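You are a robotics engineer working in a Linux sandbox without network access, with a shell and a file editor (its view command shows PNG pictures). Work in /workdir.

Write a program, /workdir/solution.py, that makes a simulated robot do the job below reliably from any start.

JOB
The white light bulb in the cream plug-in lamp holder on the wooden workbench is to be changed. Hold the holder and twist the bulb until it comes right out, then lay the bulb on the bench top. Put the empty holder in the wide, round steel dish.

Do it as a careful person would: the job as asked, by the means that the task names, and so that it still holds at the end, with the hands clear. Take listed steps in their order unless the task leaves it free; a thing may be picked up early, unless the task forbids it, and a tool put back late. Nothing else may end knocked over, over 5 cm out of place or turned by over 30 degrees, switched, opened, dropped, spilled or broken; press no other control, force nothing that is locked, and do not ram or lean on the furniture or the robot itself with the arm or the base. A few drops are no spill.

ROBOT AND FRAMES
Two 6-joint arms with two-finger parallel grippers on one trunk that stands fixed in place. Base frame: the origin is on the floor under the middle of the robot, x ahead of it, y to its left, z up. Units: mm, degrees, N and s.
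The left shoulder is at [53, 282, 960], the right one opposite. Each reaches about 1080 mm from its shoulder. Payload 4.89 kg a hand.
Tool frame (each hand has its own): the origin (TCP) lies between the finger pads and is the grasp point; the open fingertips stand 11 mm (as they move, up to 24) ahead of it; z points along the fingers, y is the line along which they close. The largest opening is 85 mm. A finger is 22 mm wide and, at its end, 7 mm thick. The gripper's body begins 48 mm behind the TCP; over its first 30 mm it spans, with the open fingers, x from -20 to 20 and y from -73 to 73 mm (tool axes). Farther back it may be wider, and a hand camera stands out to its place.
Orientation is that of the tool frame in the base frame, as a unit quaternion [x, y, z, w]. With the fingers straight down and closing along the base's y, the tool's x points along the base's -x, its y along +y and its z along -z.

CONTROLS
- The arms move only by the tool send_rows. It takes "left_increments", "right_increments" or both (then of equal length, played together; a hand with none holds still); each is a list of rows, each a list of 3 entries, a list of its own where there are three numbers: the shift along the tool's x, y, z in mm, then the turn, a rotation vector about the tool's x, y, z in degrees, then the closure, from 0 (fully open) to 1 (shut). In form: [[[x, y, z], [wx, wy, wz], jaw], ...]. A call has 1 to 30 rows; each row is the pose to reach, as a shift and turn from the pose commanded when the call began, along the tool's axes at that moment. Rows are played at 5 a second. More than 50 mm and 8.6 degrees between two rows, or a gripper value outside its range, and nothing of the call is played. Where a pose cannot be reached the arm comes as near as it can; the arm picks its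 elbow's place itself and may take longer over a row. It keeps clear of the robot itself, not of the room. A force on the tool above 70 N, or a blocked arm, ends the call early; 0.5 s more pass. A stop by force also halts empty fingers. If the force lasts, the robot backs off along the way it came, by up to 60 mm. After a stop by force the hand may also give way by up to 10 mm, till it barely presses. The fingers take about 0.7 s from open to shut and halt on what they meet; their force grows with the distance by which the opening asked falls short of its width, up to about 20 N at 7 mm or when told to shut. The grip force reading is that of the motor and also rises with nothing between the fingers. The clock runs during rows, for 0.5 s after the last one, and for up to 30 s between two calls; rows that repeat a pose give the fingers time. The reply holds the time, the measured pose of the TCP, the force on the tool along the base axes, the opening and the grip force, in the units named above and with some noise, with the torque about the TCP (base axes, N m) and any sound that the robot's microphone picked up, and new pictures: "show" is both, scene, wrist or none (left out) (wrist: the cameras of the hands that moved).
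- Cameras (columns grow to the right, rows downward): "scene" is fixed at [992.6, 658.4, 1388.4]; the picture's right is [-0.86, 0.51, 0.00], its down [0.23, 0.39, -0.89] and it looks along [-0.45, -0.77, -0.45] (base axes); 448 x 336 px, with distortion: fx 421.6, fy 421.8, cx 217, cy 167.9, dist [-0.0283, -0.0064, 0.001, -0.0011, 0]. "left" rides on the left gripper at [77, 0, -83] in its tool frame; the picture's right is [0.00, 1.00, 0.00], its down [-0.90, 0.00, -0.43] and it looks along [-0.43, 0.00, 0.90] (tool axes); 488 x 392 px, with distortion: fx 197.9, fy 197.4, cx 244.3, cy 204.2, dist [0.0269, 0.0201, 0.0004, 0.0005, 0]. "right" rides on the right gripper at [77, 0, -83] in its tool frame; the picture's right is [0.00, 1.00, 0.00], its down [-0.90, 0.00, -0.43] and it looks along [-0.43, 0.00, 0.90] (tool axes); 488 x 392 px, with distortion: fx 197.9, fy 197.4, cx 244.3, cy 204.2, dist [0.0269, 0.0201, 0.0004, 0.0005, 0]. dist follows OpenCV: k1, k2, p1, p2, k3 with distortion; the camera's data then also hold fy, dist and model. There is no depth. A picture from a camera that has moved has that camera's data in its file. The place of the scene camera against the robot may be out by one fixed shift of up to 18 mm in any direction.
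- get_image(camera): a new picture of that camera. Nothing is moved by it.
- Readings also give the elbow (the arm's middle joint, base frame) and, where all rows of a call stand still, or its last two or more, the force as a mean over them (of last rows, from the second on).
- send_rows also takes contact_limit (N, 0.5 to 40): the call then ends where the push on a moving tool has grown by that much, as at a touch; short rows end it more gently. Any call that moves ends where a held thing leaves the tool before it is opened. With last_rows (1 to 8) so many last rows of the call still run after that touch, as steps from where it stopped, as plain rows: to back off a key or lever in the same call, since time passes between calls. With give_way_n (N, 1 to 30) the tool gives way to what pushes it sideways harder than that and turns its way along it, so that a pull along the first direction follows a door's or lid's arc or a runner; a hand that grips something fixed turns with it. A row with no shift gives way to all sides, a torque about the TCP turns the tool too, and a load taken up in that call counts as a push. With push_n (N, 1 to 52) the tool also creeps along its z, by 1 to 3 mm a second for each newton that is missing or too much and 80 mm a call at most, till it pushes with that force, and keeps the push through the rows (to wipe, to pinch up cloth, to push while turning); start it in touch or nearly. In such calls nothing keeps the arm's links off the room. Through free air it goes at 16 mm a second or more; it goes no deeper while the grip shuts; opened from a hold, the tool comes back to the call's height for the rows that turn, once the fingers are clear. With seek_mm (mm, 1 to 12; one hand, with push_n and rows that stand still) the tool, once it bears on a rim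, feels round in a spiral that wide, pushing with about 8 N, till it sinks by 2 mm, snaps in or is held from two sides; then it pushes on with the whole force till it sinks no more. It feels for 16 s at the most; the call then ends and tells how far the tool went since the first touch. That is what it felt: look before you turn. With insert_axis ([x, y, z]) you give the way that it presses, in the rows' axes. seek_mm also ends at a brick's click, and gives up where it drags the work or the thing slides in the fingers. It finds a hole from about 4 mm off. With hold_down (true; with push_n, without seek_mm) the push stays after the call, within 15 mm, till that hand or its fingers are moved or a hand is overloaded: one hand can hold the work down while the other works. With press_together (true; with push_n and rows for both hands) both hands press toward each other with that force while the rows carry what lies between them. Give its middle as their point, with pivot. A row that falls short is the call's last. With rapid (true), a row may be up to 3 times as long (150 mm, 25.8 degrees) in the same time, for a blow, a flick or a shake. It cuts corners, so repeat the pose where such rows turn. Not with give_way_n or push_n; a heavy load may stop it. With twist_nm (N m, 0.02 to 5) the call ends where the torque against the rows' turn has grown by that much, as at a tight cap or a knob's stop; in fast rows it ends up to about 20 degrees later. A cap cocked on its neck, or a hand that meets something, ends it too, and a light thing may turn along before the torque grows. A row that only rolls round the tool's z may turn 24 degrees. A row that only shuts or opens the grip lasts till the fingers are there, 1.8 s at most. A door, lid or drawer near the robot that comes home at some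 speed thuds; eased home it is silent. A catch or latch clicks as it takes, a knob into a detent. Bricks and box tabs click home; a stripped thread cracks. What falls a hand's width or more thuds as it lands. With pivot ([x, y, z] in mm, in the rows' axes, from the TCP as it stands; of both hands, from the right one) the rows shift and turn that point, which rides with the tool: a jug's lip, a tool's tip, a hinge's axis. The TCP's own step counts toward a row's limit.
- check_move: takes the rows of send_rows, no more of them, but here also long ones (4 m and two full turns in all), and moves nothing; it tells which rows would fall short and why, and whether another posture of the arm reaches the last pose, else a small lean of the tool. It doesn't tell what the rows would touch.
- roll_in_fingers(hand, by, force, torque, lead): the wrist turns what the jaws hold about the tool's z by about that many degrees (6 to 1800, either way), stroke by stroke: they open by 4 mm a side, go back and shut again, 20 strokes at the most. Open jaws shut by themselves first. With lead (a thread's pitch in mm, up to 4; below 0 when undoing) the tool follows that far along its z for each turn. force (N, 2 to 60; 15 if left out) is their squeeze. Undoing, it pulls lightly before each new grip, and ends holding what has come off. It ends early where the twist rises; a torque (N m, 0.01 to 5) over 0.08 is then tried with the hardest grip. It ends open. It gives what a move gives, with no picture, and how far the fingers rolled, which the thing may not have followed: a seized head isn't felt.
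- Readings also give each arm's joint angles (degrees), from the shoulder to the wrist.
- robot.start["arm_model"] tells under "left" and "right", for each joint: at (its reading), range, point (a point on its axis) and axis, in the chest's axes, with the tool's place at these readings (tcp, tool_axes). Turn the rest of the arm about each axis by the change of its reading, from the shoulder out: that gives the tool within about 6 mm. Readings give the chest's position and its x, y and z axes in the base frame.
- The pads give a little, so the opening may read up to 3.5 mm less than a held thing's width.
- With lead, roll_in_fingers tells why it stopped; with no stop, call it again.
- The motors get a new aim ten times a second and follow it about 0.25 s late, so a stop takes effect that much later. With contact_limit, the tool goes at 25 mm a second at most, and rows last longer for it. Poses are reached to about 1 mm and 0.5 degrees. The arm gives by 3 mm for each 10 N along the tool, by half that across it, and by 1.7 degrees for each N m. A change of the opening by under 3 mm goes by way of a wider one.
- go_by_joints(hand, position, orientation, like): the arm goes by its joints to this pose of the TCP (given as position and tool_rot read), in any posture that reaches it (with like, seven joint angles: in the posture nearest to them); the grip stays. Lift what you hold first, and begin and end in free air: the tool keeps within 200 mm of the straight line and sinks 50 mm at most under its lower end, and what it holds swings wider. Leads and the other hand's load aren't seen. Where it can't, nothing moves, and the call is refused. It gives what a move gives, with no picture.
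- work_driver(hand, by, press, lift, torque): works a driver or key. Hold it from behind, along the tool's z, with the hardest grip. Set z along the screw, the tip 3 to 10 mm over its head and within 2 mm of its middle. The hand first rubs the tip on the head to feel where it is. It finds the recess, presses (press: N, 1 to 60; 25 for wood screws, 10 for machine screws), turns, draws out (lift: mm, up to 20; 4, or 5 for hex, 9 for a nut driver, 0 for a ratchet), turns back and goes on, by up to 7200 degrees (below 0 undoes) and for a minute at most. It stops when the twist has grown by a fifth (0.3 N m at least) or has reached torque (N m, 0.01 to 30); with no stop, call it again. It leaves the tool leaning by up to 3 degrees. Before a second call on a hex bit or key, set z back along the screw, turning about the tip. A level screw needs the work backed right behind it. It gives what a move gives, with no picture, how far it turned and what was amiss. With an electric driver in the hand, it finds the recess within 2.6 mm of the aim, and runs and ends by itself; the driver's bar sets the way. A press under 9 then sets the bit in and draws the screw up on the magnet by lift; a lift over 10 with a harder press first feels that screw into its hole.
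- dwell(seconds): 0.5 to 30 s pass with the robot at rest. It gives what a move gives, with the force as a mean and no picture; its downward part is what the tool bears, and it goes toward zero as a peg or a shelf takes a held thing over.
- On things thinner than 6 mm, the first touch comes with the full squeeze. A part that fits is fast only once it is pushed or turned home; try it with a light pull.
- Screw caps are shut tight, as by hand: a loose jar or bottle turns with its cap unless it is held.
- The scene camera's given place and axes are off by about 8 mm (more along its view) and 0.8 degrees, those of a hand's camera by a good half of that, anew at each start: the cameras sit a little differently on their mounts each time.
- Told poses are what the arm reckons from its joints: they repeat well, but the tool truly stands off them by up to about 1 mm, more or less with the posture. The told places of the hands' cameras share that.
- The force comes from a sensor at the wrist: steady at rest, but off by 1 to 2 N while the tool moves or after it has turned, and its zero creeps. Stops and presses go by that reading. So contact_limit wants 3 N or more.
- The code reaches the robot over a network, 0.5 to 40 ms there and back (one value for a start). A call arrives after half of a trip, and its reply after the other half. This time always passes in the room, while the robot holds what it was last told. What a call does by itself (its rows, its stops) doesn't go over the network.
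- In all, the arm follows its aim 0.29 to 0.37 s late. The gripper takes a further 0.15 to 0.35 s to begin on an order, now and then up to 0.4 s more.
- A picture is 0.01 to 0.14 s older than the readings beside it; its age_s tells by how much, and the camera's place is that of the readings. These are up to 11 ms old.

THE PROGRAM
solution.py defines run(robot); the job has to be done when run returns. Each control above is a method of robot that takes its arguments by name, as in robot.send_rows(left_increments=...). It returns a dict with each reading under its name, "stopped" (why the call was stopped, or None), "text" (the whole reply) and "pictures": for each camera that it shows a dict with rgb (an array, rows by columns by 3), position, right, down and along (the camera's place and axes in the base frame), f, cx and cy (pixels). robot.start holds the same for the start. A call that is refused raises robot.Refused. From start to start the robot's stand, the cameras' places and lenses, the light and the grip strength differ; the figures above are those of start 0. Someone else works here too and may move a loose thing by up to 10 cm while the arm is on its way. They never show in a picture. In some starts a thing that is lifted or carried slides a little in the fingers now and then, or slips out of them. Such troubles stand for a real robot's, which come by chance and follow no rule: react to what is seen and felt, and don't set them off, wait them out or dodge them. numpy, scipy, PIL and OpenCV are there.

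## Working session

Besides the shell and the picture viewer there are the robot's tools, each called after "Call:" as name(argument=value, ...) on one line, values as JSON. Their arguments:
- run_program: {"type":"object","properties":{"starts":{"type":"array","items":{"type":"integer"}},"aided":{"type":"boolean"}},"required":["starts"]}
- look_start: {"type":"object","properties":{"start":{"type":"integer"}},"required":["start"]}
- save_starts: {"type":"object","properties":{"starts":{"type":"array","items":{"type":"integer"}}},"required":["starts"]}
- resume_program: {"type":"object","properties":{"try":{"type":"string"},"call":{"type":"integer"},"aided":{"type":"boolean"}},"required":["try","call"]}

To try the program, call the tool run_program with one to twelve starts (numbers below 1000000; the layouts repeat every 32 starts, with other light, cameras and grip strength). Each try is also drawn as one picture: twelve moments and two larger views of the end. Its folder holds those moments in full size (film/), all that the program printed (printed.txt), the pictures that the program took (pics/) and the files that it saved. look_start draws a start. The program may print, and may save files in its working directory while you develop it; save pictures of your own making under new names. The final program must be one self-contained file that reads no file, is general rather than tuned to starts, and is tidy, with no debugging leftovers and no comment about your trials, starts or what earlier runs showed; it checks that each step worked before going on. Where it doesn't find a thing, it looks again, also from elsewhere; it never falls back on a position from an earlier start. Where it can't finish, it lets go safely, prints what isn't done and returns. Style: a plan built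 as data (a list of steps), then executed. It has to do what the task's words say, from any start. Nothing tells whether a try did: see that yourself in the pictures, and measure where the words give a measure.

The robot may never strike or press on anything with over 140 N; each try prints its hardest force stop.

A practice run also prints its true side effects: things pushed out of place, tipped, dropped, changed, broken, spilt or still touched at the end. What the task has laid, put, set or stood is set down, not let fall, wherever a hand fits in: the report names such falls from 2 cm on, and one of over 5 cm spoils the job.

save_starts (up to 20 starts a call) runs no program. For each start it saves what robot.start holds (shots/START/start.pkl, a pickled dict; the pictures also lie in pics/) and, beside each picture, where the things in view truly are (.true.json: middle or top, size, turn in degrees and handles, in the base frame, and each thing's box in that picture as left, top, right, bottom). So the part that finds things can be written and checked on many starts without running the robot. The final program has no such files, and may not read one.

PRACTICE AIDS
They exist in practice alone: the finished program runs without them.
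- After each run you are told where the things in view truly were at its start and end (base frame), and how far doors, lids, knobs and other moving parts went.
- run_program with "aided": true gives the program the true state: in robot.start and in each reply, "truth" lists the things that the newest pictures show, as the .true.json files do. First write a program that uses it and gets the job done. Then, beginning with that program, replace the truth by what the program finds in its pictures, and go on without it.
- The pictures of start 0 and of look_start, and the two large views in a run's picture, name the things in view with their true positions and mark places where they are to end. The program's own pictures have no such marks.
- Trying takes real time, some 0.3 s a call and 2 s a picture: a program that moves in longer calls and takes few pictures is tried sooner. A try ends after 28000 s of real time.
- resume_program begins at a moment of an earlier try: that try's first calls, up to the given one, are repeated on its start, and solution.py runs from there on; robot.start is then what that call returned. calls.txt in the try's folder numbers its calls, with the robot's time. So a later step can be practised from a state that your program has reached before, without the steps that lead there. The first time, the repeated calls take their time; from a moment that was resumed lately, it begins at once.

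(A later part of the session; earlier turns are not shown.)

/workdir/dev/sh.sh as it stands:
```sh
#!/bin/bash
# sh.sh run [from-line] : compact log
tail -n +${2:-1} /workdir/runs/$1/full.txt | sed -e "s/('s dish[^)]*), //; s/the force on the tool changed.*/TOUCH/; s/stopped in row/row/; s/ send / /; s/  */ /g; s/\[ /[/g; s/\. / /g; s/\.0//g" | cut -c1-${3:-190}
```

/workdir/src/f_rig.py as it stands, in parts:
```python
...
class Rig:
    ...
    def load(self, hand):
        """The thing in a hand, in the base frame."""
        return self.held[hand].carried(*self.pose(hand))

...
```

```bash
cd /workdir; ls runs | tail -12; for s in 0 1; do echo == $s; cat runs/015_start$s/printed.txt | head -30; done; dev/sh.sh 015_start0 1 170 | sed -n '20,75p'
```

```text
014_start21
014_start22
014_start23
014_start36
014_start38
014_start42
015_start0
015_start1
015_start2
015_start4
015_start5
015_start6
== 0
take the lamp by its holder: the lamp is gone from the left hand
inject drop b
lay the bulb on the bench top: the bulb is gone from the right hand
lay the bulb on the bench top: the bulb is nowhere to be seen
twist the bulb right out: the lamp sat badly in the left hand and has been set down
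take the lamp by its holder: there is no free way for the right hand
take the lamp by its holder: the lamp is nowhere to be seen
take the lamp by its holder: neither hand reaches the lamp
take the lamp by its holder: the lamp is nowhere to be seen
take the lamp by its holder: the lamp is nowhere to be seen
take the lamp by its holder: the lamp is nowhere to be seen
take the lamp by its holder: the lamp is nowhere to be seen
take the lamp by its holder: the lamp is nowhere to be seen
Not done: take the lamp by its holder; twist the bulb right out; lay the bulb on the bench top; put the holder in the dish.
== 1
inject drop b
lay the bulb on the bench top: the bulb is gone from the right hand
lay the bulb on the bench top: the bulb is nowhere to be seen
lay the bulb on the bench top: the bulb is nowhere to be seen
lay the bulb on the bench top: the bulb is nowhere to be seen
lay the bulb on the bench top: the bulb is nowhere to be seen
lay the bulb on the bench top: the holder is gone from the left hand
lay the bulb on the bench top: the bulb is nowhere to be seen
lay the bulb on the bench top: the bulb is nowhere to be seen
lay the bulb on the bench top: the bulb is nowhere to be seen
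lay the bulb on the bench top: the bulb is nowhere to be seen
lay the bulb on the bench top: the bulb is nowhere to be seen
lay the bulb on the bench top: the bulb is nowhere to be seen
Not done: lay the bulb on the bench top; put the holder in the dish.
 24.7 SEARCH 2.5s lamp m=0.92 at [874.2 132.1 901.8] az -90 sl 14 err [1.2 -0.9 0.8] | lamp m=0.61 at [965.7 61.4 910.2] az -167 sl 9 err [92.7 -71.6 9.2] | lamp m=0.55 a
 29.6 #13 take_lamp/pick_up/make_way/travel right 8 [679.8 -399.5 1180.9] z [0 0 -10.] w 85.1 q [-11 16 66 82 90 -11.] F [0, -0.1, 0.1] 
 29.6 PLAN plan_grasp 2.6s [874.5 145.5 911.8]
 34 #14 take_lamp/pick_up/travel left 13 [877.3 177.6 1017.1] z [-0 -3 -10.] w 53.2 q [3 54 31 84 73 93.] F [-4.2, -3.7, 1.2] 
 34 #15 PIC 6 take_lamp/pick_up/still_there left [('holder', [873, 133, 901], 77), ('t bulb', [874, 60, 918], 77)]
 34 FIT lamp m=0.68 at [871.5 131.6 903.5] az -89 sl 12 err [-1.5 -1.4 2.5]
 34 FIT lamp m=0.68 at [871.5 131.6 903.5] az -89 sl 12 err [-1.5 -1.4 2.5]
 37.9 #16 take_lamp/pick_up/feel left 14 [873.4 158.1 956.8] z [-0 -3 -10.] w 53.2 q [4 53 40 93 73 94.] F [0.2, 0.2, -0.2] 
 37.9 #17 PIC 7 take_lamp/pick_up/still_there left [('holder', [873, 133, 901], 77), ('t bulb', [874, 60, 918], 77)]
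 37.9 FIT lamp m=0.64 at [871 132.6 900.1] az -89 sl 14 err [-2 -0.4 -0.9]
 37.9 FIT lamp m=0.64 at [871 132.6 900.2] az -89 sl 14 err [-2 -0.4 -0.8]
 41.2 #18 take_lamp/pick_up/close_on/feel left 11 [871.2 146.4 910 ] z [-0 -3 -10.] w 53.2 q [5 54 45 99 73 96.] F [-0.9, -0.5, 0.3] 
 43.6 #19 take_lamp/pick_up/close_on/set_fingers left 3 [871.4 146.4 910 ] z [-0 -3 -10.] w 32.3 q [5 55 45 99 73 96.] F [-0.4, -0.1, -0.1] 
 46 #20 take_lamp/pick_up left 5 [871.2 146.4 945.6] z [-0 -3 -10.] w 0 q [5 54 41 95 73 96.] F [-0.3, -0.5, -1.1] row 5 (left hand): the held thing left the tool; the co
 46 TROUBLE
 46 STEP recover bench 881.5
 48.5 #21 dwel recover right 0 [680 -399.5 1180.6] z [0 0 -10.] w 85.1 q [-11 16 66 82 90 -11.] F [-0.3, 0, -0.1] 
 51.4 #22 recover/get_free/back_off/feel left 11 [872.9 161.1 993.7] z [-0 -3 -10.] w 0 q [4 53 36 88 73 94.] F [0.5, 0, -0.1] 
 55.7 #23 recover/get_free/make_way/travel left 18 [679.8 400.1 1181.4] z [0 0 -10.] w 85.1 q [-11 16 66 82 90 -10.] F [4.3, 2.9, -1] 
 55.7 OK
 55.7 STEP take the lamp by its holder bench 881.5
 59.4 #24 take_lamp/find/close_look/travel left 15 [849.5 54.6 1054.1] z [3 -2 -9.] w 85.1 q [14 43 50 111 83 -20.] F [5.7, 4.1, -2.4] 
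 59.4 #25 PIC 8 take_lamp/find/close_look left [('holder', [871, 132, 901], 77), ('t bulb', [875, 59, 918], 77)]
 63.1 #26 take_lamp/find/close_look/travel left 14 [850.7 25.7 1053.3] z [3 2 -9.] w 85.1 q [22 56 25 92 107 56.] F [2.9, 2.6, 0] 
 63.1 #27 PIC 9 take_lamp/find/close_look left [('holder', [871, 132, 901], 77), ('t bulb', [875, 59, 918], 77)]
 63.1 SEARCH 3.9s lamp m=0.94 at [872.6 131 901.4] az -88 sl 14 err [1.6 -1 0.4] | lamp m=0.60 at [966.9 60.9 910.3] az -166 sl 8 err [95.9 -71.1 9.3] | lamp m=0.57 at [8
 63.1 PLAN plan_grasp 1.8s [871.9 144.5 911.5]
 72.4 #28 take_lamp/pick_up/travel left 14 [868.5 177 1016.9] z [0 -3 -10.] w 53.9 q [3 48 42 93 73 95.] F [-0.4, -1.1, 0.1] 
 72.4 #29 PIC 10 take_lamp/pick_up/still_there left [('holder', [871, 132, 901], 77), ('t bulb', [875, 59, 918], 77)]
 72.4 FIT lamp m=0.69 at [870 130.8 902.3] az -88 sl 13 err [-1 -1.2 1.3]
 72.4 FIT lamp m=0.69 at [870 130.8 902.4] az -88 sl 13 err [-1 -1.2 1.4]
 76.4 #30 take_lamp/pick_up/feel left 14 [868 157.1 955.2] z [0 -3 -10.] w 53.9 q [4 50 48 100 73 97.] F [-0.1, 1.2, 1.6] 
 76.4 #31 PIC 11 take_lamp/pick_up/still_there left [('holder', [871, 132, 901], 77), ('t bulb', [875, 59, 918], 77)]
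 76.4 FIT lamp m=0.73 at [869.8 131.4 900.3] az -87 sl 14 err [-1.2 -0.6 -0.7]
 76.4 FIT lamp m=0.73 at [869.8 131.4 900.3] az -87 sl 14 err [-1.2 -0.6 -0.7]
 79.6 #32 take_lamp/pick_up/close_on/feel left 11 [869.3 145.1 910.2] z [0 -3 -10.] w 53.9 q [5 52 51 106 73 98.] F [-0.6, -0.2, 0.3] 
 81.5 #33 take_lamp/pick_up/close_on/set_fingers left 3 [869.3 145.2 910.4] z [0 -3 -10.] w 31.9 q [5 52 51 106 73 98.] F [-0.5, 0.1, 0.5] 
 83.2 #34 take_lamp/pick_up left 5 [869 145.3 946.2] z [0 -3 -10.] w 31.9 q [5 51 48 102 73 98.] F [-0.2, -0.5, -1.6] 
 83.2 #35 PIC 12 take_lamp/pick_up/measure_load left [('holder', [870, 132, 937], 77), ('t bulb', [875, 59, 954], 77)]
 83.2 FIT lamp m=0.62 at [869.1 132 935.4] az -87 sl 13 err [-0.9 0 -1.6] shift 2
 83.2 OK
 83.2 STEP twist the bulb right out bench 881.5
 83.2 PLAN plan_twisting 3.6s [821.6 324.9 962.6]
 90.3 #36 twist_bulb_out/bring/travel left 12 [821 324.3 963.4] z [2 -6 -8.] w 31.9 q [-15 34 81 121 52 70.] F [0.4, -0.7, -0.7] 
 90.3 #37 PIC 13 twist_bulb_out/bring/measure_load left [('holder', [821, 309, 959], 60), ('t bulb', [809, 245, 996], 60)]
 90.3 FIT lamp m=0.66 at [821.6 308 957.2] az -102 sl 30 err [0.6 -1 -1.8] shift 1
 97.2 #38 twist_bulb_out/travel right 25 [793.1 176.8 1034.3] z [2 8 -5.] w 85.1 q [20 53 57 153 43 142.] F [-2.4, 1.2, -0.4] 
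 97.2 #39 PIC 14 twist_bulb_out/measure_load left [('holder', [821, 309, 958], 60), ('t bulb', [809, 245, 995], 60)]
 97.2 #40 PIC 15 twist_bulb_out/measure_load right [('holder', [821, 309, 958], 60), ('t bulb', [809, 245, 995], 60)]
 97.2 FIT lamp m=0.53 at [821.5 308.2 957.1] az -102 sl 30 err [0.5 -0.8 -0.9] shift 0
 102.9 #41 twist_bulb_out/close_on/feel right 14 [804 227.5 1003.8] z [2 8 -5.] w 85.1 q [23 61 46 152 45 145.] F [-0.1, 0.1, 0] 
 104.8 #42 twist_bulb_out/close_on/set_fingers right 3 [804.5 227.1 1004 ] z [2 8 -5.] w 59.2 q [23 61 46 153 45 145.] F [0.9, -2.4, 1.5] 
 143.7 #43 roll twist_bulb_out right 0 [801.6 216.6 1012.5] z [2 8 -5.] w 59.2 q [22 59 49 152 45 -156.] F [5.7, -3.4, 0.7] it has come off its thread and is still held 
 145 #44 twist_bulb_out/set_fingers right 3 [801.6 216.6 1012.4] z [2 8 -5.] w 59.2 q [22 59 49 152 45 -156.] F [5.8, -3.4, 0.7] 
 147.1 #45 twist_bulb_out/back_off/feel right 7 [796.6 192.9 1026.7] z [2 8 -5.] w 59.2 q [21 55 54 152 44 -158.] F [0.1, -0.3, -0.5] 
 147.1 #46 PIC 16 twist_bulb_out/measure_load left [('holder', [821, 308, 959], 60), ('t bulb', [801, 212, 1016], 60)]
```

```bash
cd /workdir; dev/sh.sh 015_start0 1 200 | sed -n '76,92p'; echo; dev/sh.sh 015_start1 1 200 | grep -B14 -A8 INJECT | head -40
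```

```text
 147.1 #47 PIC 17 twist_bulb_out/measure_load right [('holder', [821, 308, 959], 60), ('t bulb', [801, 212, 1016], 60)]
 147.1 FIT holder m=0.54 at [820.8 306.7 957.7] az -103 sl 30 err [-0.2 -1.3 -1.3] shift 1
 147.1 OK
 147.1 STEP lay the bulb on the bench top bench 881.5
 147.1 INJECT drop b
 154.9 #48 lay_bulb/make_way/travel left 7 [820.9 425.4 951.2] z [2 -6 -8.] w 31.9 q [-22 36 78 114 51 60.] F [0.9, -1.3, 0.2] 
 154.9 TROUBLE
 154.9 STEP recover bench 881.5
 157.4 #49 dwel recover right 0 [796.6 193.1 1026.5] z [2 8 -5.] w 0 q [21 55 54 152 44 -158.] F [-0.1, -0.3, 0] 
 160.3 #50 recover/get_free/back_off/feel right 11 [787.2 151.1 1051.7] z [2 8 -5.] w 0 q [18 49 61 151 42 -160.] F [0.2, -0.3, -0.1] 
 166.2 #51 recover/get_free/make_way/travel right 26 [715.9 -217.5 1139.2] z [2 3 -9.] w 85.1 q [0 15 79 109 74 -59.] F [-1.4, 1, -0.2] 
 169.5 #52 recover/get_free/make_way/travel right 13 [679.5 -400 1181.8] z [0 -0 -10.] w 85.1 q [-11 16 66 82 90 -10.] F [-3.5, 2.8, -0.6] 
 169.5 #53 PIC 18 recover left [('holder', [821, 410, 947], 60), ('s dish', [830, -200, 901], 0)]
 169.5 FIT bulb m=0.20 at [807.7 335.3 984.1] az -96 sl 25 err [6.7 123.3 -31.9]
 169.5 OK
 169.5 STEP lay the bulb on the bench top bench 881.5
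 175 #54 lay_bulb/find/close_look/travel right 22 [742.6 198.3 1048.2] z [5 -0 -9.] w 85.1 q [39 55 32 109 110 40.] F [-2.7, 2.4, -0.1] 

 57 FIT lamp m=0.59 at [905.1 282.3 955.4] az -114 sl 29 err [0.1 0.3 -0.6] shift 1
 62.1 #28 twist_bulb_out/close_on/feel right 13 [871.5 207.2 1001.7] z [4 8 -5.] w 85.3 q [22 67 36 155 52 155.] F [-0.7, -0.1, 0.2] 
 63.9 #29 twist_bulb_out/close_on/set_fingers right 3 [872.3 206.7 1002.2] z [4 8 -5.] w 59.2 q [22 67 36 155 52 155.] F [-0.7, -3.1, 0] 
 102.8 #30 roll twist_bulb_out right 0 [866.4 195.3 1008.9] z [4 8 -5.] w 59.2 q [21 64 40 157 52 -156.] F [-6.3, -10.1, -6.6] it has come off its thread and is still held 
 104.1 #31 twist_bulb_out/set_fingers right 3 [866.4 195.3 1008.9] z [4 8 -5.] w 59.2 q [21 64 40 157 52 -156.] F [-6.2, -9.8, -6.4] 
 106.1 #32 twist_bulb_out/back_off/feel right 7 [856 173.1 1022.7] z [4 8 -5.] w 59.2 q [20 59 48 159 51 -157.] F [0.4, -0.1, 0.3] 
 106.1 #33 PIC 12 twist_bulb_out/measure_load left [('holder', [904, 280, 956], 61), ('t bulb', [864, 189, 1012], 61)]
 106.1 #34 PIC 13 twist_bulb_out/measure_load right [('holder', [904, 280, 956], 61), ('t bulb', [864, 190, 1012], 61)]
 106.1 FIT holder m=0.67 at [904.2 279.9 956.6] az -115 sl 31 err [0.2 -0.1 0.6] shift 2
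 106.1 OK
 106.1 STEP lay the bulb on the bench top bench 881
 110.1 #35 lay_bulb/make_way/travel left 8 [906.3 425.5 950.7] z [1 -6 -8.] w 31.9 q [-19 52 48 94 54 50.] F [-0.5, 0.6, -1.6] 
 110.1 PLAN plan_set_down 0.3s [864 212 911.]
 116.3 #36 lay_bulb/bring/travel right 26 [859.3 189.9 1000.2] z [4 7 -6.] w 59.2 q [22 61 43 150 58 -23.] F [1.4, 1.6, 3] 
 116.3 INJECT drop b
 126.4 #37 lay_bulb/bring/travel right 26 [862.6 206.8 977.9] z [4 6 -7.] w 0 q [24 65 34 140 64 112.] F [4.8, 7.8, 4.9] 
 126.4 TROUBLE
 126.4 STEP recover bench 881
 128.9 #38 dwel recover right 0 [862.6 206.8 978 ] z [4 6 -7.] w 0 q [24 65 34 140 64 112.] F [4.3, 7.9, 4.6] 
 131.8 #39 recover/get_free/back_off/feel right 11 [845.2 174.6 1012.2] z [4 6 -7.] w 0 q [23 57 45 142 63 110.] F [0.3, 0.1, 0.1] 
 136.9 #40 recover/get_free/make_way/travel right 22 [680.6 -400.1 1179.2] z [-0 0 -10.] w 85.3 q [-11 16 66 82 90 -11.] F [-0.9, -2, -1.6] 
 136.9 #41 PIC 14 recover left [('holder', [904, 407, 944], 61), ('s dish', [930, -200, 901], 0)]
 136.9 FIT bulb m=0.18 at [877 340.8 982.1] az -110 sl 21 err [11 136.8 -4.9]
```

```bash
cd /workdir; ls runs/015_start0 runs/015_start0/film; cat runs/014_start21/printed.txt; dev/sh.sh 014_start21 1 170 | grep -v "PIC\|FIT" | sed -n '22,100p'
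```

```text
runs/015_start0:
calls.txt
film
film.png
full.txt
log.pkl
pics
printed.txt
solution.py

runs/015_start0/film:
00_0s.png
01_30s.png
02_80s.png
03_144s.png
04_209s.png
05_269s.png
06_384s.png
07_482s.png
08_665s.png
09_822s.png
10_1075s.png
11_1167s.png
Done: the bulb lies on the bench top and the empty holder is in the dish.
 51.6 OK
 51.6 STEP twist the bulb right out bench 878.5
 51.6 PLAN plan_twisting 2.3s [880.9 322.6 957.7]
 57.7 #22 twist_bulb_out/bring/travel left 11 [880.5 322.6 957.4] z [1 -6 -8.] w 32.4 q [-13 46 59 103 53 58.] F [-0.2, 0.8, -0.5] 
 64.7 #24 twist_bulb_out/travel right 26 [821.5 160.2 1029 ] z [4 8 -5.] w 85.2 q [20 53 59 162 52 148.] F [-0.9, -2.7, 0.8] 
 65.7 #25 twist_bulb_out/travel right 2 [826.8 180.3 1023.8] z [3 8 -5.] w 85.2 q [21 57 54 163 50 154.] F [-0.9, -2.6, 0.6] 
 71 #28 twist_bulb_out/close_on/feel right 13 [847.4 229.9 995.7] z [3 8 -5.] w 85.2 q [24 66 39 159 52 156.] F [-0.1, 0.2, 0.3] 
 72.9 #29 twist_bulb_out/close_on/set_fingers right 3 [847.1 229.7 995.8] z [3 8 -5.] w 59.1 q [24 66 39 159 52 156.] F [-0.4, -0.1, -0.1] 
 111.3 #30 roll twist_bulb_out right 0 [842.6 218.8 1000.8] z [3 8 -5.] w 59.1 q [23 64 43 160 52 -154.] F [1.3, 5.6, -3.1] it has come off its thread and is still held 
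 112.5 #31 twist_bulb_out/set_fingers right 3 [842.5 218.9 1000.7] z [3 8 -5.] w 59.1 q [23 64 43 160 52 -154.] F [1.5, 5.6, -2.7] 
 114.6 #32 twist_bulb_out/back_off/feel right 7 [833 195.8 1013.8] z [3 8 -5.] w 58.8 q [22 59 50 162 51 -155.] F [0, 0.5, -0.6] 
 114.6 OK
 114.6 STEP lay the bulb on the bench top bench 878.5
 118 #35 lay_bulb/make_way/travel left 7 [879.8 425.2 949 ] z [1 -6 -8.] w 32.1 q [-20 48 56 96 54 49.] F [0.1, 0.6, -0.3] 
 118 PLAN plan_set_down 0.4s [816 196 908.5]
 124.3 #36 lay_bulb/bring/travel right 26 [825.3 195.9 993.7] z [2 8 -5.] w 58.5 q [21 60 46 147 46 -28.] F [-0.8, -2.1, -0.8] 
 130.1 #37 lay_bulb/bring/travel right 26 [817.7 196.4 972.1] z [0 8 -6.] w 58.5 q [20 63 40 131 41 98.] F [-1.4, -5, 1.6] 
 131.9 #38 lay_bulb/bring/travel right 6 [816.2 195.3 968.9] z [-0 8 -6.] w 58.5 q [20 64 39 129 39 122.] F [-1.1, -4.7, 2.4] 
 131.9 PLAN plan_set_down 0.3s [817.4 203.1 903.6]
 134.4 #40 lay_bulb/bring/travel right 3 [817.6 203.2 963.6] z [1 8 -6.] w 58.5 q [22 62 43 136 50 135.] F [-1.4, -4.9, 2.3] 
 137.1 #42 lay_bulb/lower/feel right 8 [817.8 213 933.2] z [1 8 -6.] w 58.5 q [23 64 42 139 50 135.] F [-0.1, -0.3, 0.1] 
 138.9 #43 lay_bulb/lower/feel right 18 [817.8 209.9 925.7] z [1 8 -6.] w 58.5 q [23 64 43 140 50 135.] F [-0.2, 0.1, 0] row 6 (right hand): TOUCH
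 142.1 #44 lay_bulb/lower/feel right 13 [819.3 224.4 905.3] z [1 8 -6.] w 58.5 q [24 68 40 140 50 136.] F [-0.5, -1.8, 6.1] 
 144.4 #45 lay_bulb/release/set_fingers right 3 [819.1 224.6 905.4] z [1 8 -6.] w 76.5 q [24 68 40 141 50 136.] F [-0.2, 0, 0.1] 
 147.4 #46 lay_bulb/release/feel right 12 [815.6 202.1 950.5] z [1 8 -6.] w 76.5 q [22 62 44 138 50 134.] F [0.2, 0.2, -0.2] 
 153.1 #47 lay_bulb/find/close_look/travel right 25 [766.5 208.3 1043.9] z [5 1 -9.] w 76.5 q [37 57 31 114 103 24.] F [0.6, 2.8, -1.9] 
 155.1 #49 lay_bulb/find/close_look/travel right 6 [775.1 186.9 1043 ] z [4 3 -9.] w 76.5 q [32 51 43 124 88 -3.] F [1.1, 3, -1.7] 
 155.1 SEARCH 2.8s bulb m=0.90 at [820.9 233.8 905.6] az -96 sl 15 err [0.9 -3.2 0.6] | bulb m=0.80 at [836.2 220.9 903.9] az -161 sl 20 err [16.2 -16.1 -1.1] | bulb m=0.
 155.1 OK
 155.1 STEP put the holder in the dish bench 878.5
 155.1 PLAN plan_set_down 0.4s None
 162.9 #51 put_holder_in_dish/hand_over/make_way/travel right 22 [679.1 -399.7 1178.3] z [0 -0 -10.] w 85.2 q [-11 16 67 83 90 -10.] F [1.1, 2.7, -1] 
 162.9 PLAN plan_hand_over 0.1s [866.3 158.7 961.5]
 167.6 #52 put_holder_in_dish/hand_over/bring/travel left 19 [866.9 158.4 960.8] z [-1 -7 -7.] w 32.1 q [-3 52 50 94 45 -8.] F [1.9, 2.3, 1.7] 
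 167.6 PLAN plan_hand_over 0.4s [889.7 203.8 962.4]
 170.1 #54 put_holder_in_dish/hand_over/bring/travel left 4 [889.8 204.2 963.3] z [0 -7 -7.] w 32.1 q [-6 52 50 96 44 5.] F [1.3, 1.1, 0.6] 
 175.8 #56 put_holder_in_dish/hand_over/travel right 20 [832.8 122.5 1003.4] z [2 8 -6.] w 61.2 q [17 53 53 138 48 19.] F [0.5, 1.8, -1.9] 
 181.1 #59 put_holder_in_dish/hand_over/close_on/feel right 15 [847.8 172.4 957.8] z [2 7 -6.] w 61.2 q [20 62 42 138 51 24.] F [-0.1, -0.1, 0.7] 
 183 #60 put_holder_in_dish/hand_over/close_on/set_fingers right 3 [847.5 173 958 ] z [2 7 -6.] w 41.1 q [20 62 42 138 50 24.] F [-0.8, 0.2, 3.1] 
 184.6 #61 put_holder_in_dish/hand_over/set_fingers left 3 [889.9 203.9 963.5] z [0 -7 -7.] w 53.7 q [-6 52 50 96 44 5.] F [1, 1.5, 1.5] 
 187.8 #62 put_holder_in_dish/hand_over/back_off/feel left 13 [889 247.8 1004.3] z [0 -7 -7.] w 53.7 q [-10 50 46 88 44 1.] F [-0.1, 0.1, -0.6] 
 190.9 #63 put_holder_in_dish/hand_over/make_way/travel left 12 [680.3 400.2 1179.3] z [0 -0 -10.] w 85.2 q [-11 16 66 82 90 -11.] F [1.4, 0.5, -1.1] 
 190.9 PLAN plan_set_down 1s [853.3 -207.5 927.5]
 197.1 #64 put_holder_in_dish/bring/travel right 23 [853.1 -207.8 988.9] z [2 0 -10.] w 40.8 q [5 42 58 110 89 -4.] F [-0.1, 1.1, 0.4] 
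 200.4 #67 put_holder_in_dish/lower/feel right 8 [853.2 -207.6 956.8] z [2 0 -10.] w 40.8 q [5 43 61 114 89 -4.] F [0.8, -0.4, -0.2] 
 203.5 #68 put_holder_in_dish/lower/feel right 23 [853.5 -207.7 932 ] z [2 0 -10.] w 39.9 q [5 44 63 117 89 -4.] F [-0.6, -0.2, -0.5] row 13 (right hand): TOUCH
 205.1 #69 put_holder_in_dish/release/set_fingers right 3 [853.5 -207.7 932.1] z [2 0 -10.] w 57.9 q [5 44 63 117 89 -4.] F [-0.5, -0.2, -0.1] 
 208.1 #70 put_holder_in_dish/release/feel right 12 [849.5 -208.2 987 ] z [2 0 -10.] w 57.9 q [5 41 59 110 89 -4.] F [0.1, 0.3, -0.8] 
 210.8 #71 put_holder_in_dish/close_look/travel right 10 [879.2 -201.7 1053.1] z [1 -1 -10.] w 57.9 q [8 49 35 92 97 42.] F [-0.4, -1.1, 0.2] 
 214.5 #73 put_holder_in_dish/close_look/travel right 14 [880 -201.6 1052.8] z [1 1 -10.] w 57.9 q [4 46 40 95 85 -30.] F [0.4, 0.7, -0.9] 
 214.5 SEARCH 1.9s holder m=0.58 at [882.3 -206.7 913.3] az -170 sl 9 err [-1.7 -1.7 1.3] | holder m=0.44 at [866.2 -213.1 916.7] az 10 sl -11 err [-17.8 -8.1 4.7] | hold
 214.5 OK
 214.5 STEP take the hands clear bench 878.5
 219.7 #75 withdraw/make_way/travel right 12 [680.6 -401.3 1177.3] z [0 0 -10.] w 84.9 q [-11 16 66 82 90 -11.] F [0.6, -0.2, -0.1] 
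 219.7 OK
```

```bash
cd /workdir; cat dev/lib.py | head -60; cat dev/t2.py | head -40; cat dev/lm.py; cat runs/015_start2/printed.txt; dev/sh.sh 015_start2 1 200 | grep -A32 INJECT | head -50
```

```text
import glob,pickle,sys,time,numpy as np
np.set_printoptions(precision=1,suppress=True,linewidth=200)
for _f in sorted(glob.glob('/workdir/src/*.py')): exec(compile(open(_f).read(),_f,'exec'))
HN,BN,DN='plug-in lamp holder','light bulb','steel parts dish'
SH={s.name:s for s in (LAMP,HOLDER,BULB,DISH)}
class Log:
    def __init__(s,run):
        d=pickle.load(open(f'/workdir/runs/{run}/log.pkl','rb')); s.log=d['log']; s.start=d['start']; s.d=d
        s.arms={h:Arm(s.start['arm_model'][h],np.array(s.start['chest position'])) for h in HANDS}
        s.shift=s.log[-1].get('shift') or {h:np.zeros(3) for h in HANDS}
    def pose(s,st,h): return np.array(st[h+'_position'],float),Rotation.from_quat(st[h+'_tool_rot']).as_matrix()
    def balls(s,st):
        out=[]
        for h in HANDS:
            q=np.array(st[h+'_joint angles'])[Arm.JOINTS][None]
            out+= [s.arms[h].forward(q)[2][0],place_balls(hand_balls(min(85,st[h+'_gripper_width'])),*s.pose(st,h))]
        return np.vstack(out)
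    def view(s,e):
        return View(e['pic'],s.pose(e['state'],e['cam'])[1]@s.shift[e['cam']],s.balls(e['state']))
    def get(s,tag,cam=None): return [e for e in s.log if tag in e['tag'] and cam in (None,e['cam'])]
    def truth(s,e,n):
        t=[t for t in e['state'].get('truth',[]) if t['name']==n]; return np.array(t[0]['centre']) if t else None
    def shots(s,h):
        E=s.get('survey',h)[:2]
        return [(s.view(e),*s.pose(e['state'],h),e['state'][h+'_gripper_width']) for e in E]
    def calibrate(s):
        for h in HANDS: s.shift[h]=np.zeros(3); s.shift[h]=camera_shift(s.shots(h))
    def bench(s):
        return Bench([[s.view(e) for e in s.get('survey',h)[:2]] for h in HANDS])
def draw(view,things,sc=2,crop=None,mask=False):
    im=cv2.resize(view.picture['rgb'][:,:,::-1].copy(),None,fx=sc,fy=sc,interpolation=cv2.INTER_CUBIC)
    if mask: im[cv2.resize(view.depth,None,fx=sc,fy=sc,interpolation=0)<5000,2]=140
    for t in things:
        p,_=outline(t.shape,t.origin[None],t.axis[None],view.position); seen=in_sight(t,p[0],view); u,v=view.project(p[0])
        for a,b in zip(u[seen],v[seen]): cv2.circle(im,(int((a+.5)*sc),int((b+.5)*sc)),max(1,int(sc/3)),(0,255,0),-1)
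    if crop:
        t=things[0]; u,v=view.project(t.at(0 if t.shape is not HOLDER else -30.)[None]); r=int(crop*sc)
        im=cv2.copyMakeBorder(im,r,r,r,r,0); x,y=int(np.clip(u[0],0,487)*sc),int(np.clip(v[0],0,391)*sc); im=im[y:y+2*r,x:x+2*r].copy()
    return im
def tile(T,cols,name='m'):
    h=max(t.shape[0] for t in T); w=max(t.shape[1] for t in T)
    T=[cv2.copyMakeBorder(t,0,h-t.shape[0],0,w-t.shape[1],0) for t in T]
    while len(T)%cols: T.append(T[0]*0)
    cv2.imwrite(f'/workdir/dev/{name}.png',np.vstack([np.hstack(T[k:k+cols]) for k in range(0,len(T),cols)]))
def true_held(L,e,h):
    """true pose of the thing in hand h, base frame"""
    n,o,a=e['held'][h]; P,R=L.pose(e['state'],h); T={t['name']:t for t in e['state'].get('truth',[])}
    name=BN if n=='bulb' else HN
    if name not in T: return None
    c=np.array(T[name]['centre']); z=np.cos(np.radians(T[name]['tilt']))
    if n=='lamp' and BN in T:
        ax=unit(np.array(T[BN]['centre'])-c); ax=unit(flat(ax))*np.sqrt(1-z*z)+UP*z
    else:
        th=np.radians(np.arange(-180,180,0.25)); A=np.stack([np.cos(th),0*th,np.sin(th)],1); W=A@R.T
        s0=35. if n=='bulb' else -40.
        loc=R.T@(c-P); off=norm(flat(loc[None],A)) if n!='bulb' else norm(loc+A*19.5)
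        ax=W[np.argmin(100*abs(W[:,2]-z)+2*(1-A@a)+0.2*off)]
    return Thing(SH[n],c-ax*(35. if n=='bulb' else -40.),ax)
exec(open('/workdir/dev/lib.py').read())
class FakeRobot:
    class Refused(Exception): pass
def rig_at(L,e,bench=None):
    r=FakeRobot(); r.start=L.start; J=Job(r); J.readings.update(e['state']); J.camera_shift=L.shift
    J.bench=bench or L.bench(); 
    for h,(n,o,a) in e['held'].items(): J.held[h]=Thing(SH[n],o,a)
    d=[L.truth(x,DN) for x in L.log if L.truth(x,DN) is not None]
    if d: J.lying[DISH]=Thing(DISH,d[0]-21*UP,UP)
    return J
if __name__=='__main__':
  for run in ('012_start19','012_start15'):
    L=Log(run); e=L.get('twist_bulb_out/measure_load')[0]; J=rig_at(L,e)
    t=time.time(); p,a=plan_twisting(J,'left'); lamp=J.held['left'].carried(p,a); g,f=facing_globe(lamp)
    b=J.bodies('right',g[None],f[None],ROLLING_HAND)
    print(run,time.time()-t,p,lamp.origin,lamp.axis*10,slope_of(lamp.axis),'globe',g,'links over top',J.bench.over_top(b[:,len(ROLLING_HAND):]),'dish gap',J.clear_of_things(b),J.arms['right'].solve(g[None],f[None]))
import sys,pickle,cv2,numpy as np
# lm.py run cols scale tag...
L=pickle.load(open(sys.argv[1]+'/log.pkl','rb'))['log']; cols=int(sys.argv[2]); sc=float(sys.argv[3]); tags=sys.argv[4:]
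T=[]
for i,e in enumerate(L):
    if tags and e['tag'] not in tags and str(i) not in tags: continue
    im=cv2.resize(e['pic']['rgb'][:,:,::-1].copy(),(int(488*sc),int(392*sc)),interpolation=cv2.INTER_CUBIC)
    cv2.putText(im,f"{i} {e['tag']} {e['cam']}",(5,18),0,0.55,(0,255,255),1); T.append(im)
while len(T)%cols: T.append(T[0]*0)
cv2.imwrite('dev/m.png',np.vstack([np.hstack(T[k:k+cols]) for k in range(0,len(T),cols)]))
take the lamp by its holder: the lamp is gone from the left hand
recover: the left hand was stopped: stopped in row 1 (left hand): the held thing left the tool; the commanded pose is now the measured one
twist the bulb right out: the lamp is gone from the left hand
inject drop h
lay the bulb on the bench top: the holder is gone from the left hand
put the holder in the dish: the left hand met something on its way to the holder
put the holder in the dish: the left hand met something on its way to the holder
put the holder in the dish: the left hand met something on its way to the holder
put the holder in the dish: the left hand met something on its way to the holder
put the holder in the dish: the left hand met something on its way to the holder
put the holder in the dish: the left hand met something on its way to the holder
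put the holder in the dish: the left hand met something on its way to the holder
put the holder in the dish: the left hand met something on its way to the holder
put the holder in the dish: the left hand met something on its way to the holder
Not done: put the holder in the dish.
 207.2 INJECT drop h
 214.2 #72 lay_bulb/lower/feel right 8 [818 205.1 937.2] z [1 8 -6.] w 58.3 q [22 63 43 139 50 134.] F [-0.7, -0.4, -0.4] 
 214.2 TROUBLE
 214.2 STEP recover bench 876.5
 216.7 #73 dwel recover right 0 [818 205 937.3] z [1 8 -6.] w 58.3 q [22 63 43 139 50 134.] F [-0.5, -0.4, -0.5] 
 219.6 #74 recover/get_free/back_off/feel left 11 [874.6 454.5 987 ] z [1 -6 -8.] w 0 q [-22 47 52 90 54 47.] F [-0.2, -0.3, -0.1] 
 223.5 #75 recover/get_free/make_way/travel left 16 [680.1 399.2 1176.8] z [-0 0 -10.] w 85.3 q [-10 16 66 82 90 -10.] F [-0.2, -0.4, -0.2] 
 223.5 OK
 223.5 STEP lay the bulb on the bench top bench 876.5
 223.5 PLAN plan_set_down 0.3s [815.7 200.8 900.8]
 225.3 #76 lay_bulb/bring/travel right 4 [815.8 200.7 961.8] z [1 8 -6.] w 58.3 q [22 61 44 137 50 135.] F [-0.4, 0.3, -0.4] 
 225.3 #77 PIC 24 lay_bulb/bring/measure_load right [('holder', [895, 429, 898], 84), ('t bulb', [819, 211, 954], 51)]
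 225.3 FIT bulb m=0.60 at [819.6 210.3 955 ] az -103 sl 39 err [0.6 -0.7 1 ] shift 0
 228.4 #78 lay_bulb/lower/feel right 8 [817.7 210.1 931.1] z [1 8 -6.] w 58.3 q [23 64 43 139 50 135.] F [-0.4, 0, 0.5] 
 230 #79 lay_bulb/lower/feel right 18 [817.5 207.8 925.3] z [1 8 -6.] w 58.3 q [22 64 44 140 50 135.] F [0.1, 0.1, -0.9] row 5 (right hand): TOUCH
 233.4 #80 lay_bulb/lower/feel right 14 [820.4 223 905.2] z [1 8 -6.] w 58.3 q [23 68 40 141 50 136.] F [0.1, -0.3, 0.6] row 14 (right hand): TOUCH
 234.8 #81 lay_bulb/lower/feel right 5 [821 224.3 905.1] z [1 8 -6.] w 58.3 q [23 68 39 141 50 136.] F [-0.1, 0.1, 1.1] row 4 (right hand): TOUCH
 236.2 #82 lay_bulb/lower/feel right 5 [820.9 224 905.1] z [1 8 -6.] w 58.3 q [23 68 39 141 50 136.] F [0.4, 0.7, 2.7] row 4 (right hand): TOUCH
 238.1 #83 lay_bulb/release/set_fingers right 3 [820.8 223.8 904.3] z [1 8 -6.] w 76.3 q [23 68 40 141 50 136.] F [0.4, -0.1, 0.1] 
 241.2 #84 lay_bulb/release/feel right 12 [816.6 199.9 953.4] z [1 8 -6.] w 76.3 q [22 62 44 139 49 134.] F [0, 0.4, -0.2] 
 244.7 #85 lay_bulb/find/close_look/travel left 14 [810.1 242.9 1048.7] z [1 -3 -9.] w 85.3 q [-2 32 67 107 72 -66.] F [-0.9, -0.7, 0.3] 
 244.7 #86 PIC 25 lay_bulb/find/close_look left [('holder', [895, 429, 898], 84), ('t bulb', [824, 238, 905], 74)]
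 247.4 #87 lay_bulb/find/close_look/travel left 9 [773.5 240.7 1041.9] z [4 -2 -9.] w 85.3 q [-1 21 92 140 77 -23.] F [-0.1, -0.8, -0.1] 
 247.4 #88 PIC 26 lay_bulb/find/close_look left [('holder', [895, 429, 898], 84), ('t bulb', [824, 238, 905], 74)]
 247.4 SEARCH 1.8s bulb m=0.82 at [823.1 237.1 904.3] az -104 sl 24 err [-0.9 -0.9 -0.7] | bulb m=0.65 at [819.4 238.1 916.5] az -92 sl -14 err [-4.6 0.1 11.5] | bulb m=0.63 at [823.5 203.5 904.4] az 
 247.4 OK
 247.4 STEP put the holder in the dish bench 876.5
 251.7 #89 put_holder_in_dish/find/close_look/travel left 8 [900 393.3 1047.7] z [0 0 -10.] w 85.3 q [-7 55 23 78 90 -42.] F [-0.6, -0.4, 0.1] 
 251.7 #90 PIC 27 put_holder_in_dish/find/close_look left [('holder', [895, 429, 898], 84), ('t bulb', [824, 238, 905], 74)]
 255.5 #91 put_holder_in_dish/find/close_look/travel left 14 [900.4 424.8 1047.6] z [-0 0 -10.] w 85.3 q [-10 55 23 78 90 25.] F [-0.8, -0.5, 0.1] 
 255.5 #92 PIC 28 put_holder_in_dish/find/close_look left [('holder', [895, 429, 898], 84), ('t bulb', [824, 238, 905], 74)]
 255.5 SEARCH 1.9s holder m=0.62 at [893.8 427.2 896.2] az -145 sl 6 err [-1.2 -1.8 -1.8] | holder m=0.42 at [877.9 420.6 898.5] az 34 sl -7 err [-17.1 -8.4 0.5] | holder m=0.36 at [831.4 264.5 905.2]
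 260.2 #93 put_holder_in_dish/fetch/pick_up/make_way/travel left 10 [679.1 401 1177.5] z [0 -0 -10.] w 85.3 q [-11 16 67 83 90 -11.] F [-0.3, -0.4, -0.2] 
```

View /workdir/runs/015_start2/film.png

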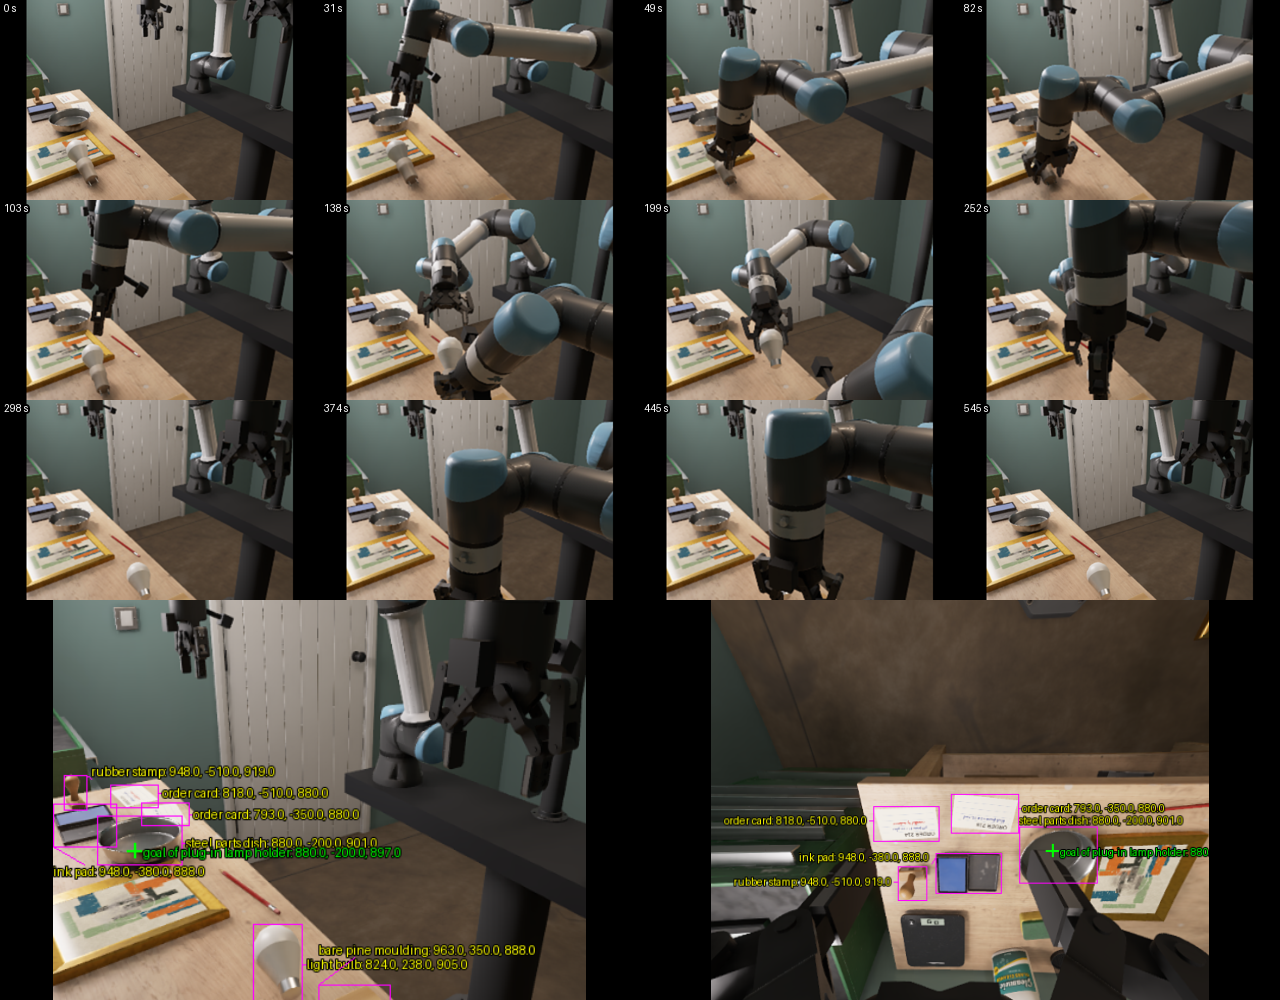

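```bash
cd /workdir; dev/sh.sh 015_start2 1 200 | grep -A14 "#93 " ; python3 dev/lm.py runs/015_start2 2 1.2 1 27 29 30
```

```text
 260.2 #93 put_holder_in_dish/fetch/pick_up/make_way/travel left 10 [679.1 401 1177.5] z [0 -0 -10.] w 85.3 q [-11 16 67 83 90 -11.] F [-0.3, -0.4, -0.2] 
 260.2 PLAN plan_grasp 0.1s None
 265.6 #94 put_holder_in_dish/fetch/pick_up/make_way/travel right 23 [679.7 -399.9 1176.5] z [0 -0 -10.] w 85.3 q [-11 16 67 83 90 -10.] F [0.4, 0.7, 0.3] 
 265.6 PLAN plan_grasp 1.2s [902 433.1 905.1]
 269.6 #95 put_holder_in_dish/fetch/pick_up/travel left 11 [902.4 434.3 1013.9] z [-0 -0 -10.] w 53.9 q [-10 55 27 81 89 25.] F [-0.3, -0.3, -0.2] 
 269.6 #96 PIC 29 put_holder_in_dish/fetch/pick_up/still_there left [('holder', [895, 429, 898], 84), ('t bulb', [824, 238, 905], 74)]
 269.6 FIT holder m=0.60 at [893.7 427.3 898.6] az -144 sl 7 err [-1.3 -1.7 0.6]
 269.6 FIT holder m=0.60 at [893.7 427.3 898.6] az -144 sl 7 err [-1.3 -1.7 0.6]
 273.5 #97 put_holder_in_dish/fetch/pick_up/feel left 14 [902.4 434.6 952.7] z [-0 -0 -10.] w 53.9 q [-10 54 39 92 89 25.] F [-0.1, 0.1, -0.1] 
 273.5 #98 PIC 30 put_holder_in_dish/fetch/pick_up/still_there left [('holder', [895, 429, 898], 84), ('t bulb', [824, 238, 905], 74)]
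 273.5 FIT holder m=0.65 at [894 428.1 898.2] az -144 sl 7 err [-1 -0.9 0.2]
 273.5 FIT holder m=0.65 at [894 428.1 898.2] az -144 sl 7 err [-1 -0.9 0.2]
 275.9 #99 put_holder_in_dish/fetch/pick_up/close_on/feel left 11 [902.7 434.2 930.4] z [-0 -0 -10.] w 54.5 q [-10 54 42 95 89 25.] F [-0.1, -0.4, 1.3] row 7 (left hand): TOUCH
 278.4 #100 put_holder_in_dish/fetch/pick_up/close_on/back_off/feel left 9 [902.5 434.3 970.1] z [-0 -0 -10.] w 53.9 q [-10 53 37 90 89 25.] F [-0.1, 0.3, -0.3] 
 278.4 TROUBLE
```

View /workdir/dev/m.png

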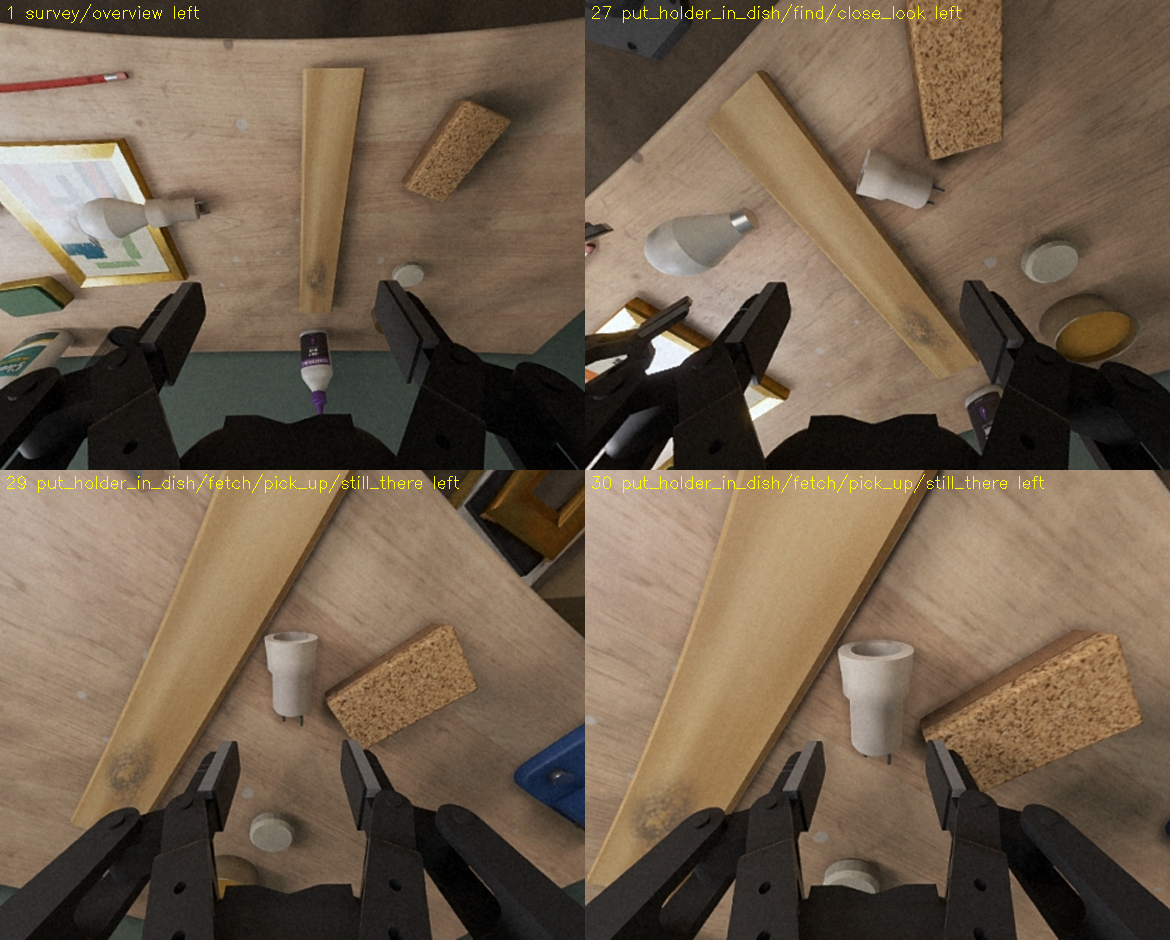

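```bash
cd /workdir; cat runs/015_start4/printed.txt | head -8; dev/sh.sh 015_start4 1 260 | grep -A24 "INJECT drop h" | head -34; echo; cat runs/015_start6/printed.txt
```

```text
inject drop l
inject drop h
put the holder in the dish: the holder is gone from the right hand
put the holder in the dish: the holder is nowhere to be seen
put the holder in the dish: the holder is nowhere to be seen
put the holder in the dish: the holder is nowhere to be seen
put the holder in the dish: the holder has shifted
put the holder in the dish: the holder is not where it was seen
 176.9 INJECT drop h
 183.7 #57 put_holder_in_dish/hand_over/make_way/travel left 12 [680.9 399.7 1185.7] z [-0 0 -10.] w 84.8 q [-10 16 65 81 90 -11.] F [-1.3, 1.3, -2.6] 
 183.7 TROUBLE
 183.7 STEP recover bench 885
 186.2 #58 dwel recover right 0 [870.7 171.1 965.9] z [4 7 -6.] w 0 q [22 62 45 152 64 42.] F [0.4, -0.1, 0.7] 
 189.1 #59 recover/get_free/back_off/feel right 11 [850.5 138.9 997.5] z [4 7 -6.] w 0 q [20 54 55 154 62 41.] F [-0.3, 0.6, -0.5] 
 194 #60 recover/get_free/make_way/travel right 21 [679.4 -399.8 1186.1] z [-0 0 -10.] w 84.8 q [-11 16 65 81 90 -10.] F [0.7, 2.4, 0.3] 
 194 OK
 194 STEP put the holder in the dish bench 885
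 197.4 #61 put_holder_in_dish/find/close_look/travel left 13 [902.4 175.6 1059 ] z [1 -1 -10.] w 84.8 q [6 53 26 89 85 -29.] F [-3, 0.2, 0.8] 
 197.4 #62 PIC 19 put_holder_in_dish/find/close_look left [('holder', [883, 203, 898], 84), ('t bulb', [858, 292, 905], 74)]
 201.2 #63 put_holder_in_dish/find/close_look/travel left 14 [903.6 176.2 1059.9] z [1 1 -10.] w 84.8 q [9 60 14 80 97 44.] F [0.9, 2.6, -5.7] 
 201.2 #64 PIC 20 put_holder_in_dish/find/close_look left [('holder', [883, 203, 898], 84), ('t bulb', [858, 292, 905], 74)]
 201.2 SEARCH 2.6s holder m=0.60 at [882.2 204.3 902.6] az -173 sl 3 err [-0.8 1.3 4.6] | holder m=0.52 at [935.1 51.9 914 ] az -174 sl -12 err [52.1 -151.1 16 ] | holder m=0.40 at [915.4 30.4 920.8] az -178 sl -5 err [32.4 -172.6 22.8]
 206.2 #65 put_holder_in_dish/find/places_to_look/overview/travel left 8 [800.5 70.3 1159.9] z [2 0 -10.] w 84.8 q [17 44 28 82 93 16.] F [-0.4, 1.4, -2.4] 
 206.2 #66 PIC 21 put_holder_in_dish/find/places_to_look/overview left [('holder', [883, 203, 898], 84), ('t bulb', [858, 292, 905], 74)]
 208.8 #67 put_holder_in_dish/find/places_to_look/overview/travel left 9 [842.5 300.4 1158.7] z [2 -0 -10.] w 84.8 q [-1 37 41 88 90 -1.] F [-0.9, 0.6, -2.7] 
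 208.8 #68 PIC 22 put_holder_in_dish/find/places_to_look/overview left [('holder', [883, 203, 898], 84), ('t bulb', [858, 292, 905], 74)]
 211.3 #69 put_holder_in_dish/find/places_to_look/make_way/travel left 8 [680.2 400.2 1184.3] z [-0 -0 -10.] w 84.8 q [-11 16 65 81 90 -11.] F [-0.8, 0.9, -2] 
 211.3 SEARCH 4.3s holder m=0.61 at [883 205.8 900.2] az -172 sl 5 err [0 2.8 2.2] | holder m=0.47 at [792 77.3 917.7] az -88 sl 2 err [-91 -125.7 19.7] | holder m=0.46 at [918.5 -2.9 904.6] az -88 sl 12 err [35.5 -205.9 6.6]
 216.6 #70 put_holder_in_dish/find/close_look/travel left 12 [881.8 206.4 1059.1] z [1 -1 -10.] w 84.8 q [4 47 39 94 85 -30.] F [-3.1, 0, 0.6] 
 216.6 #71 PIC 23 put_holder_in_dish/find/close_look left [('holder', [883, 203, 898], 84), ('t bulb', [858, 292, 905], 74)]
 220.2 #72 put_holder_in_dish/find/close_look/travel left 14 [881.8 205.2 1058.8] z [1 1 -10.] w 84.8 q [8 50 33 90 97 42.] F [0.6, 2.6, -5.2] 
 220.2 #73 PIC 24 put_holder_in_dish/find/close_look left [('holder', [883, 203, 898], 84), ('t bulb', [858, 292, 905], 74)]
 220.2 SEARCH 3.4s holder m=0.63 at [882.4 204.5 900.9] az -173 sl 5 err [-0.6 1.5 2.9] | holder m=0.48 at [931.4 53 913 ] az -169 sl -13 err [48.4 -150 15 ] | holder m=0.44 at [910.9 71.1 912.8] az -174 sl -5 err [27.9 -131.9 14.8]

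inject drop b
lay the bulb on the bench top: the bulb is gone from the right hand
lay the bulb on the bench top: the bulb has shifted
inject drop h
put the holder in the dish: the holder is gone from the left hand
Done: the bulb lies on the bench top and the empty holder is in the dish.
```

```bash
cd /workdir; python3 - <<'E'
import pickle,numpy as np
L=pickle.load(open('runs/015_start6/log.pkl','rb'))['log']
last=None
for i,e in enumerate(L):
    T={t['name']:t for t in e['state'].get('truth',[])}
    p=[ (n,t['centre'],t.get('turn')) for n,t in T.items() if 'pencil' in n]
    b=[ (t['centre']) for n,t in T.items() if 'bulb' in n or 'holder' in n]
    if p and p!=last: print(i,e['tag'],e['state']['time_s'],p,b); last=p
E
```

```text
0 survey/overview 3.1 [('pencil', [723.0, 30.0, 884.0], None)] [[873.0, 133.0, 901.0], [874.0, 60.0, 918.0]]
14 lay_bulb/bring/measure_load 129.6 [('pencil', [710.0, 24.0, 884.0], None)] [[821.0, 409.0, 947.0], [741.0, 13.0, 905.0]]
```

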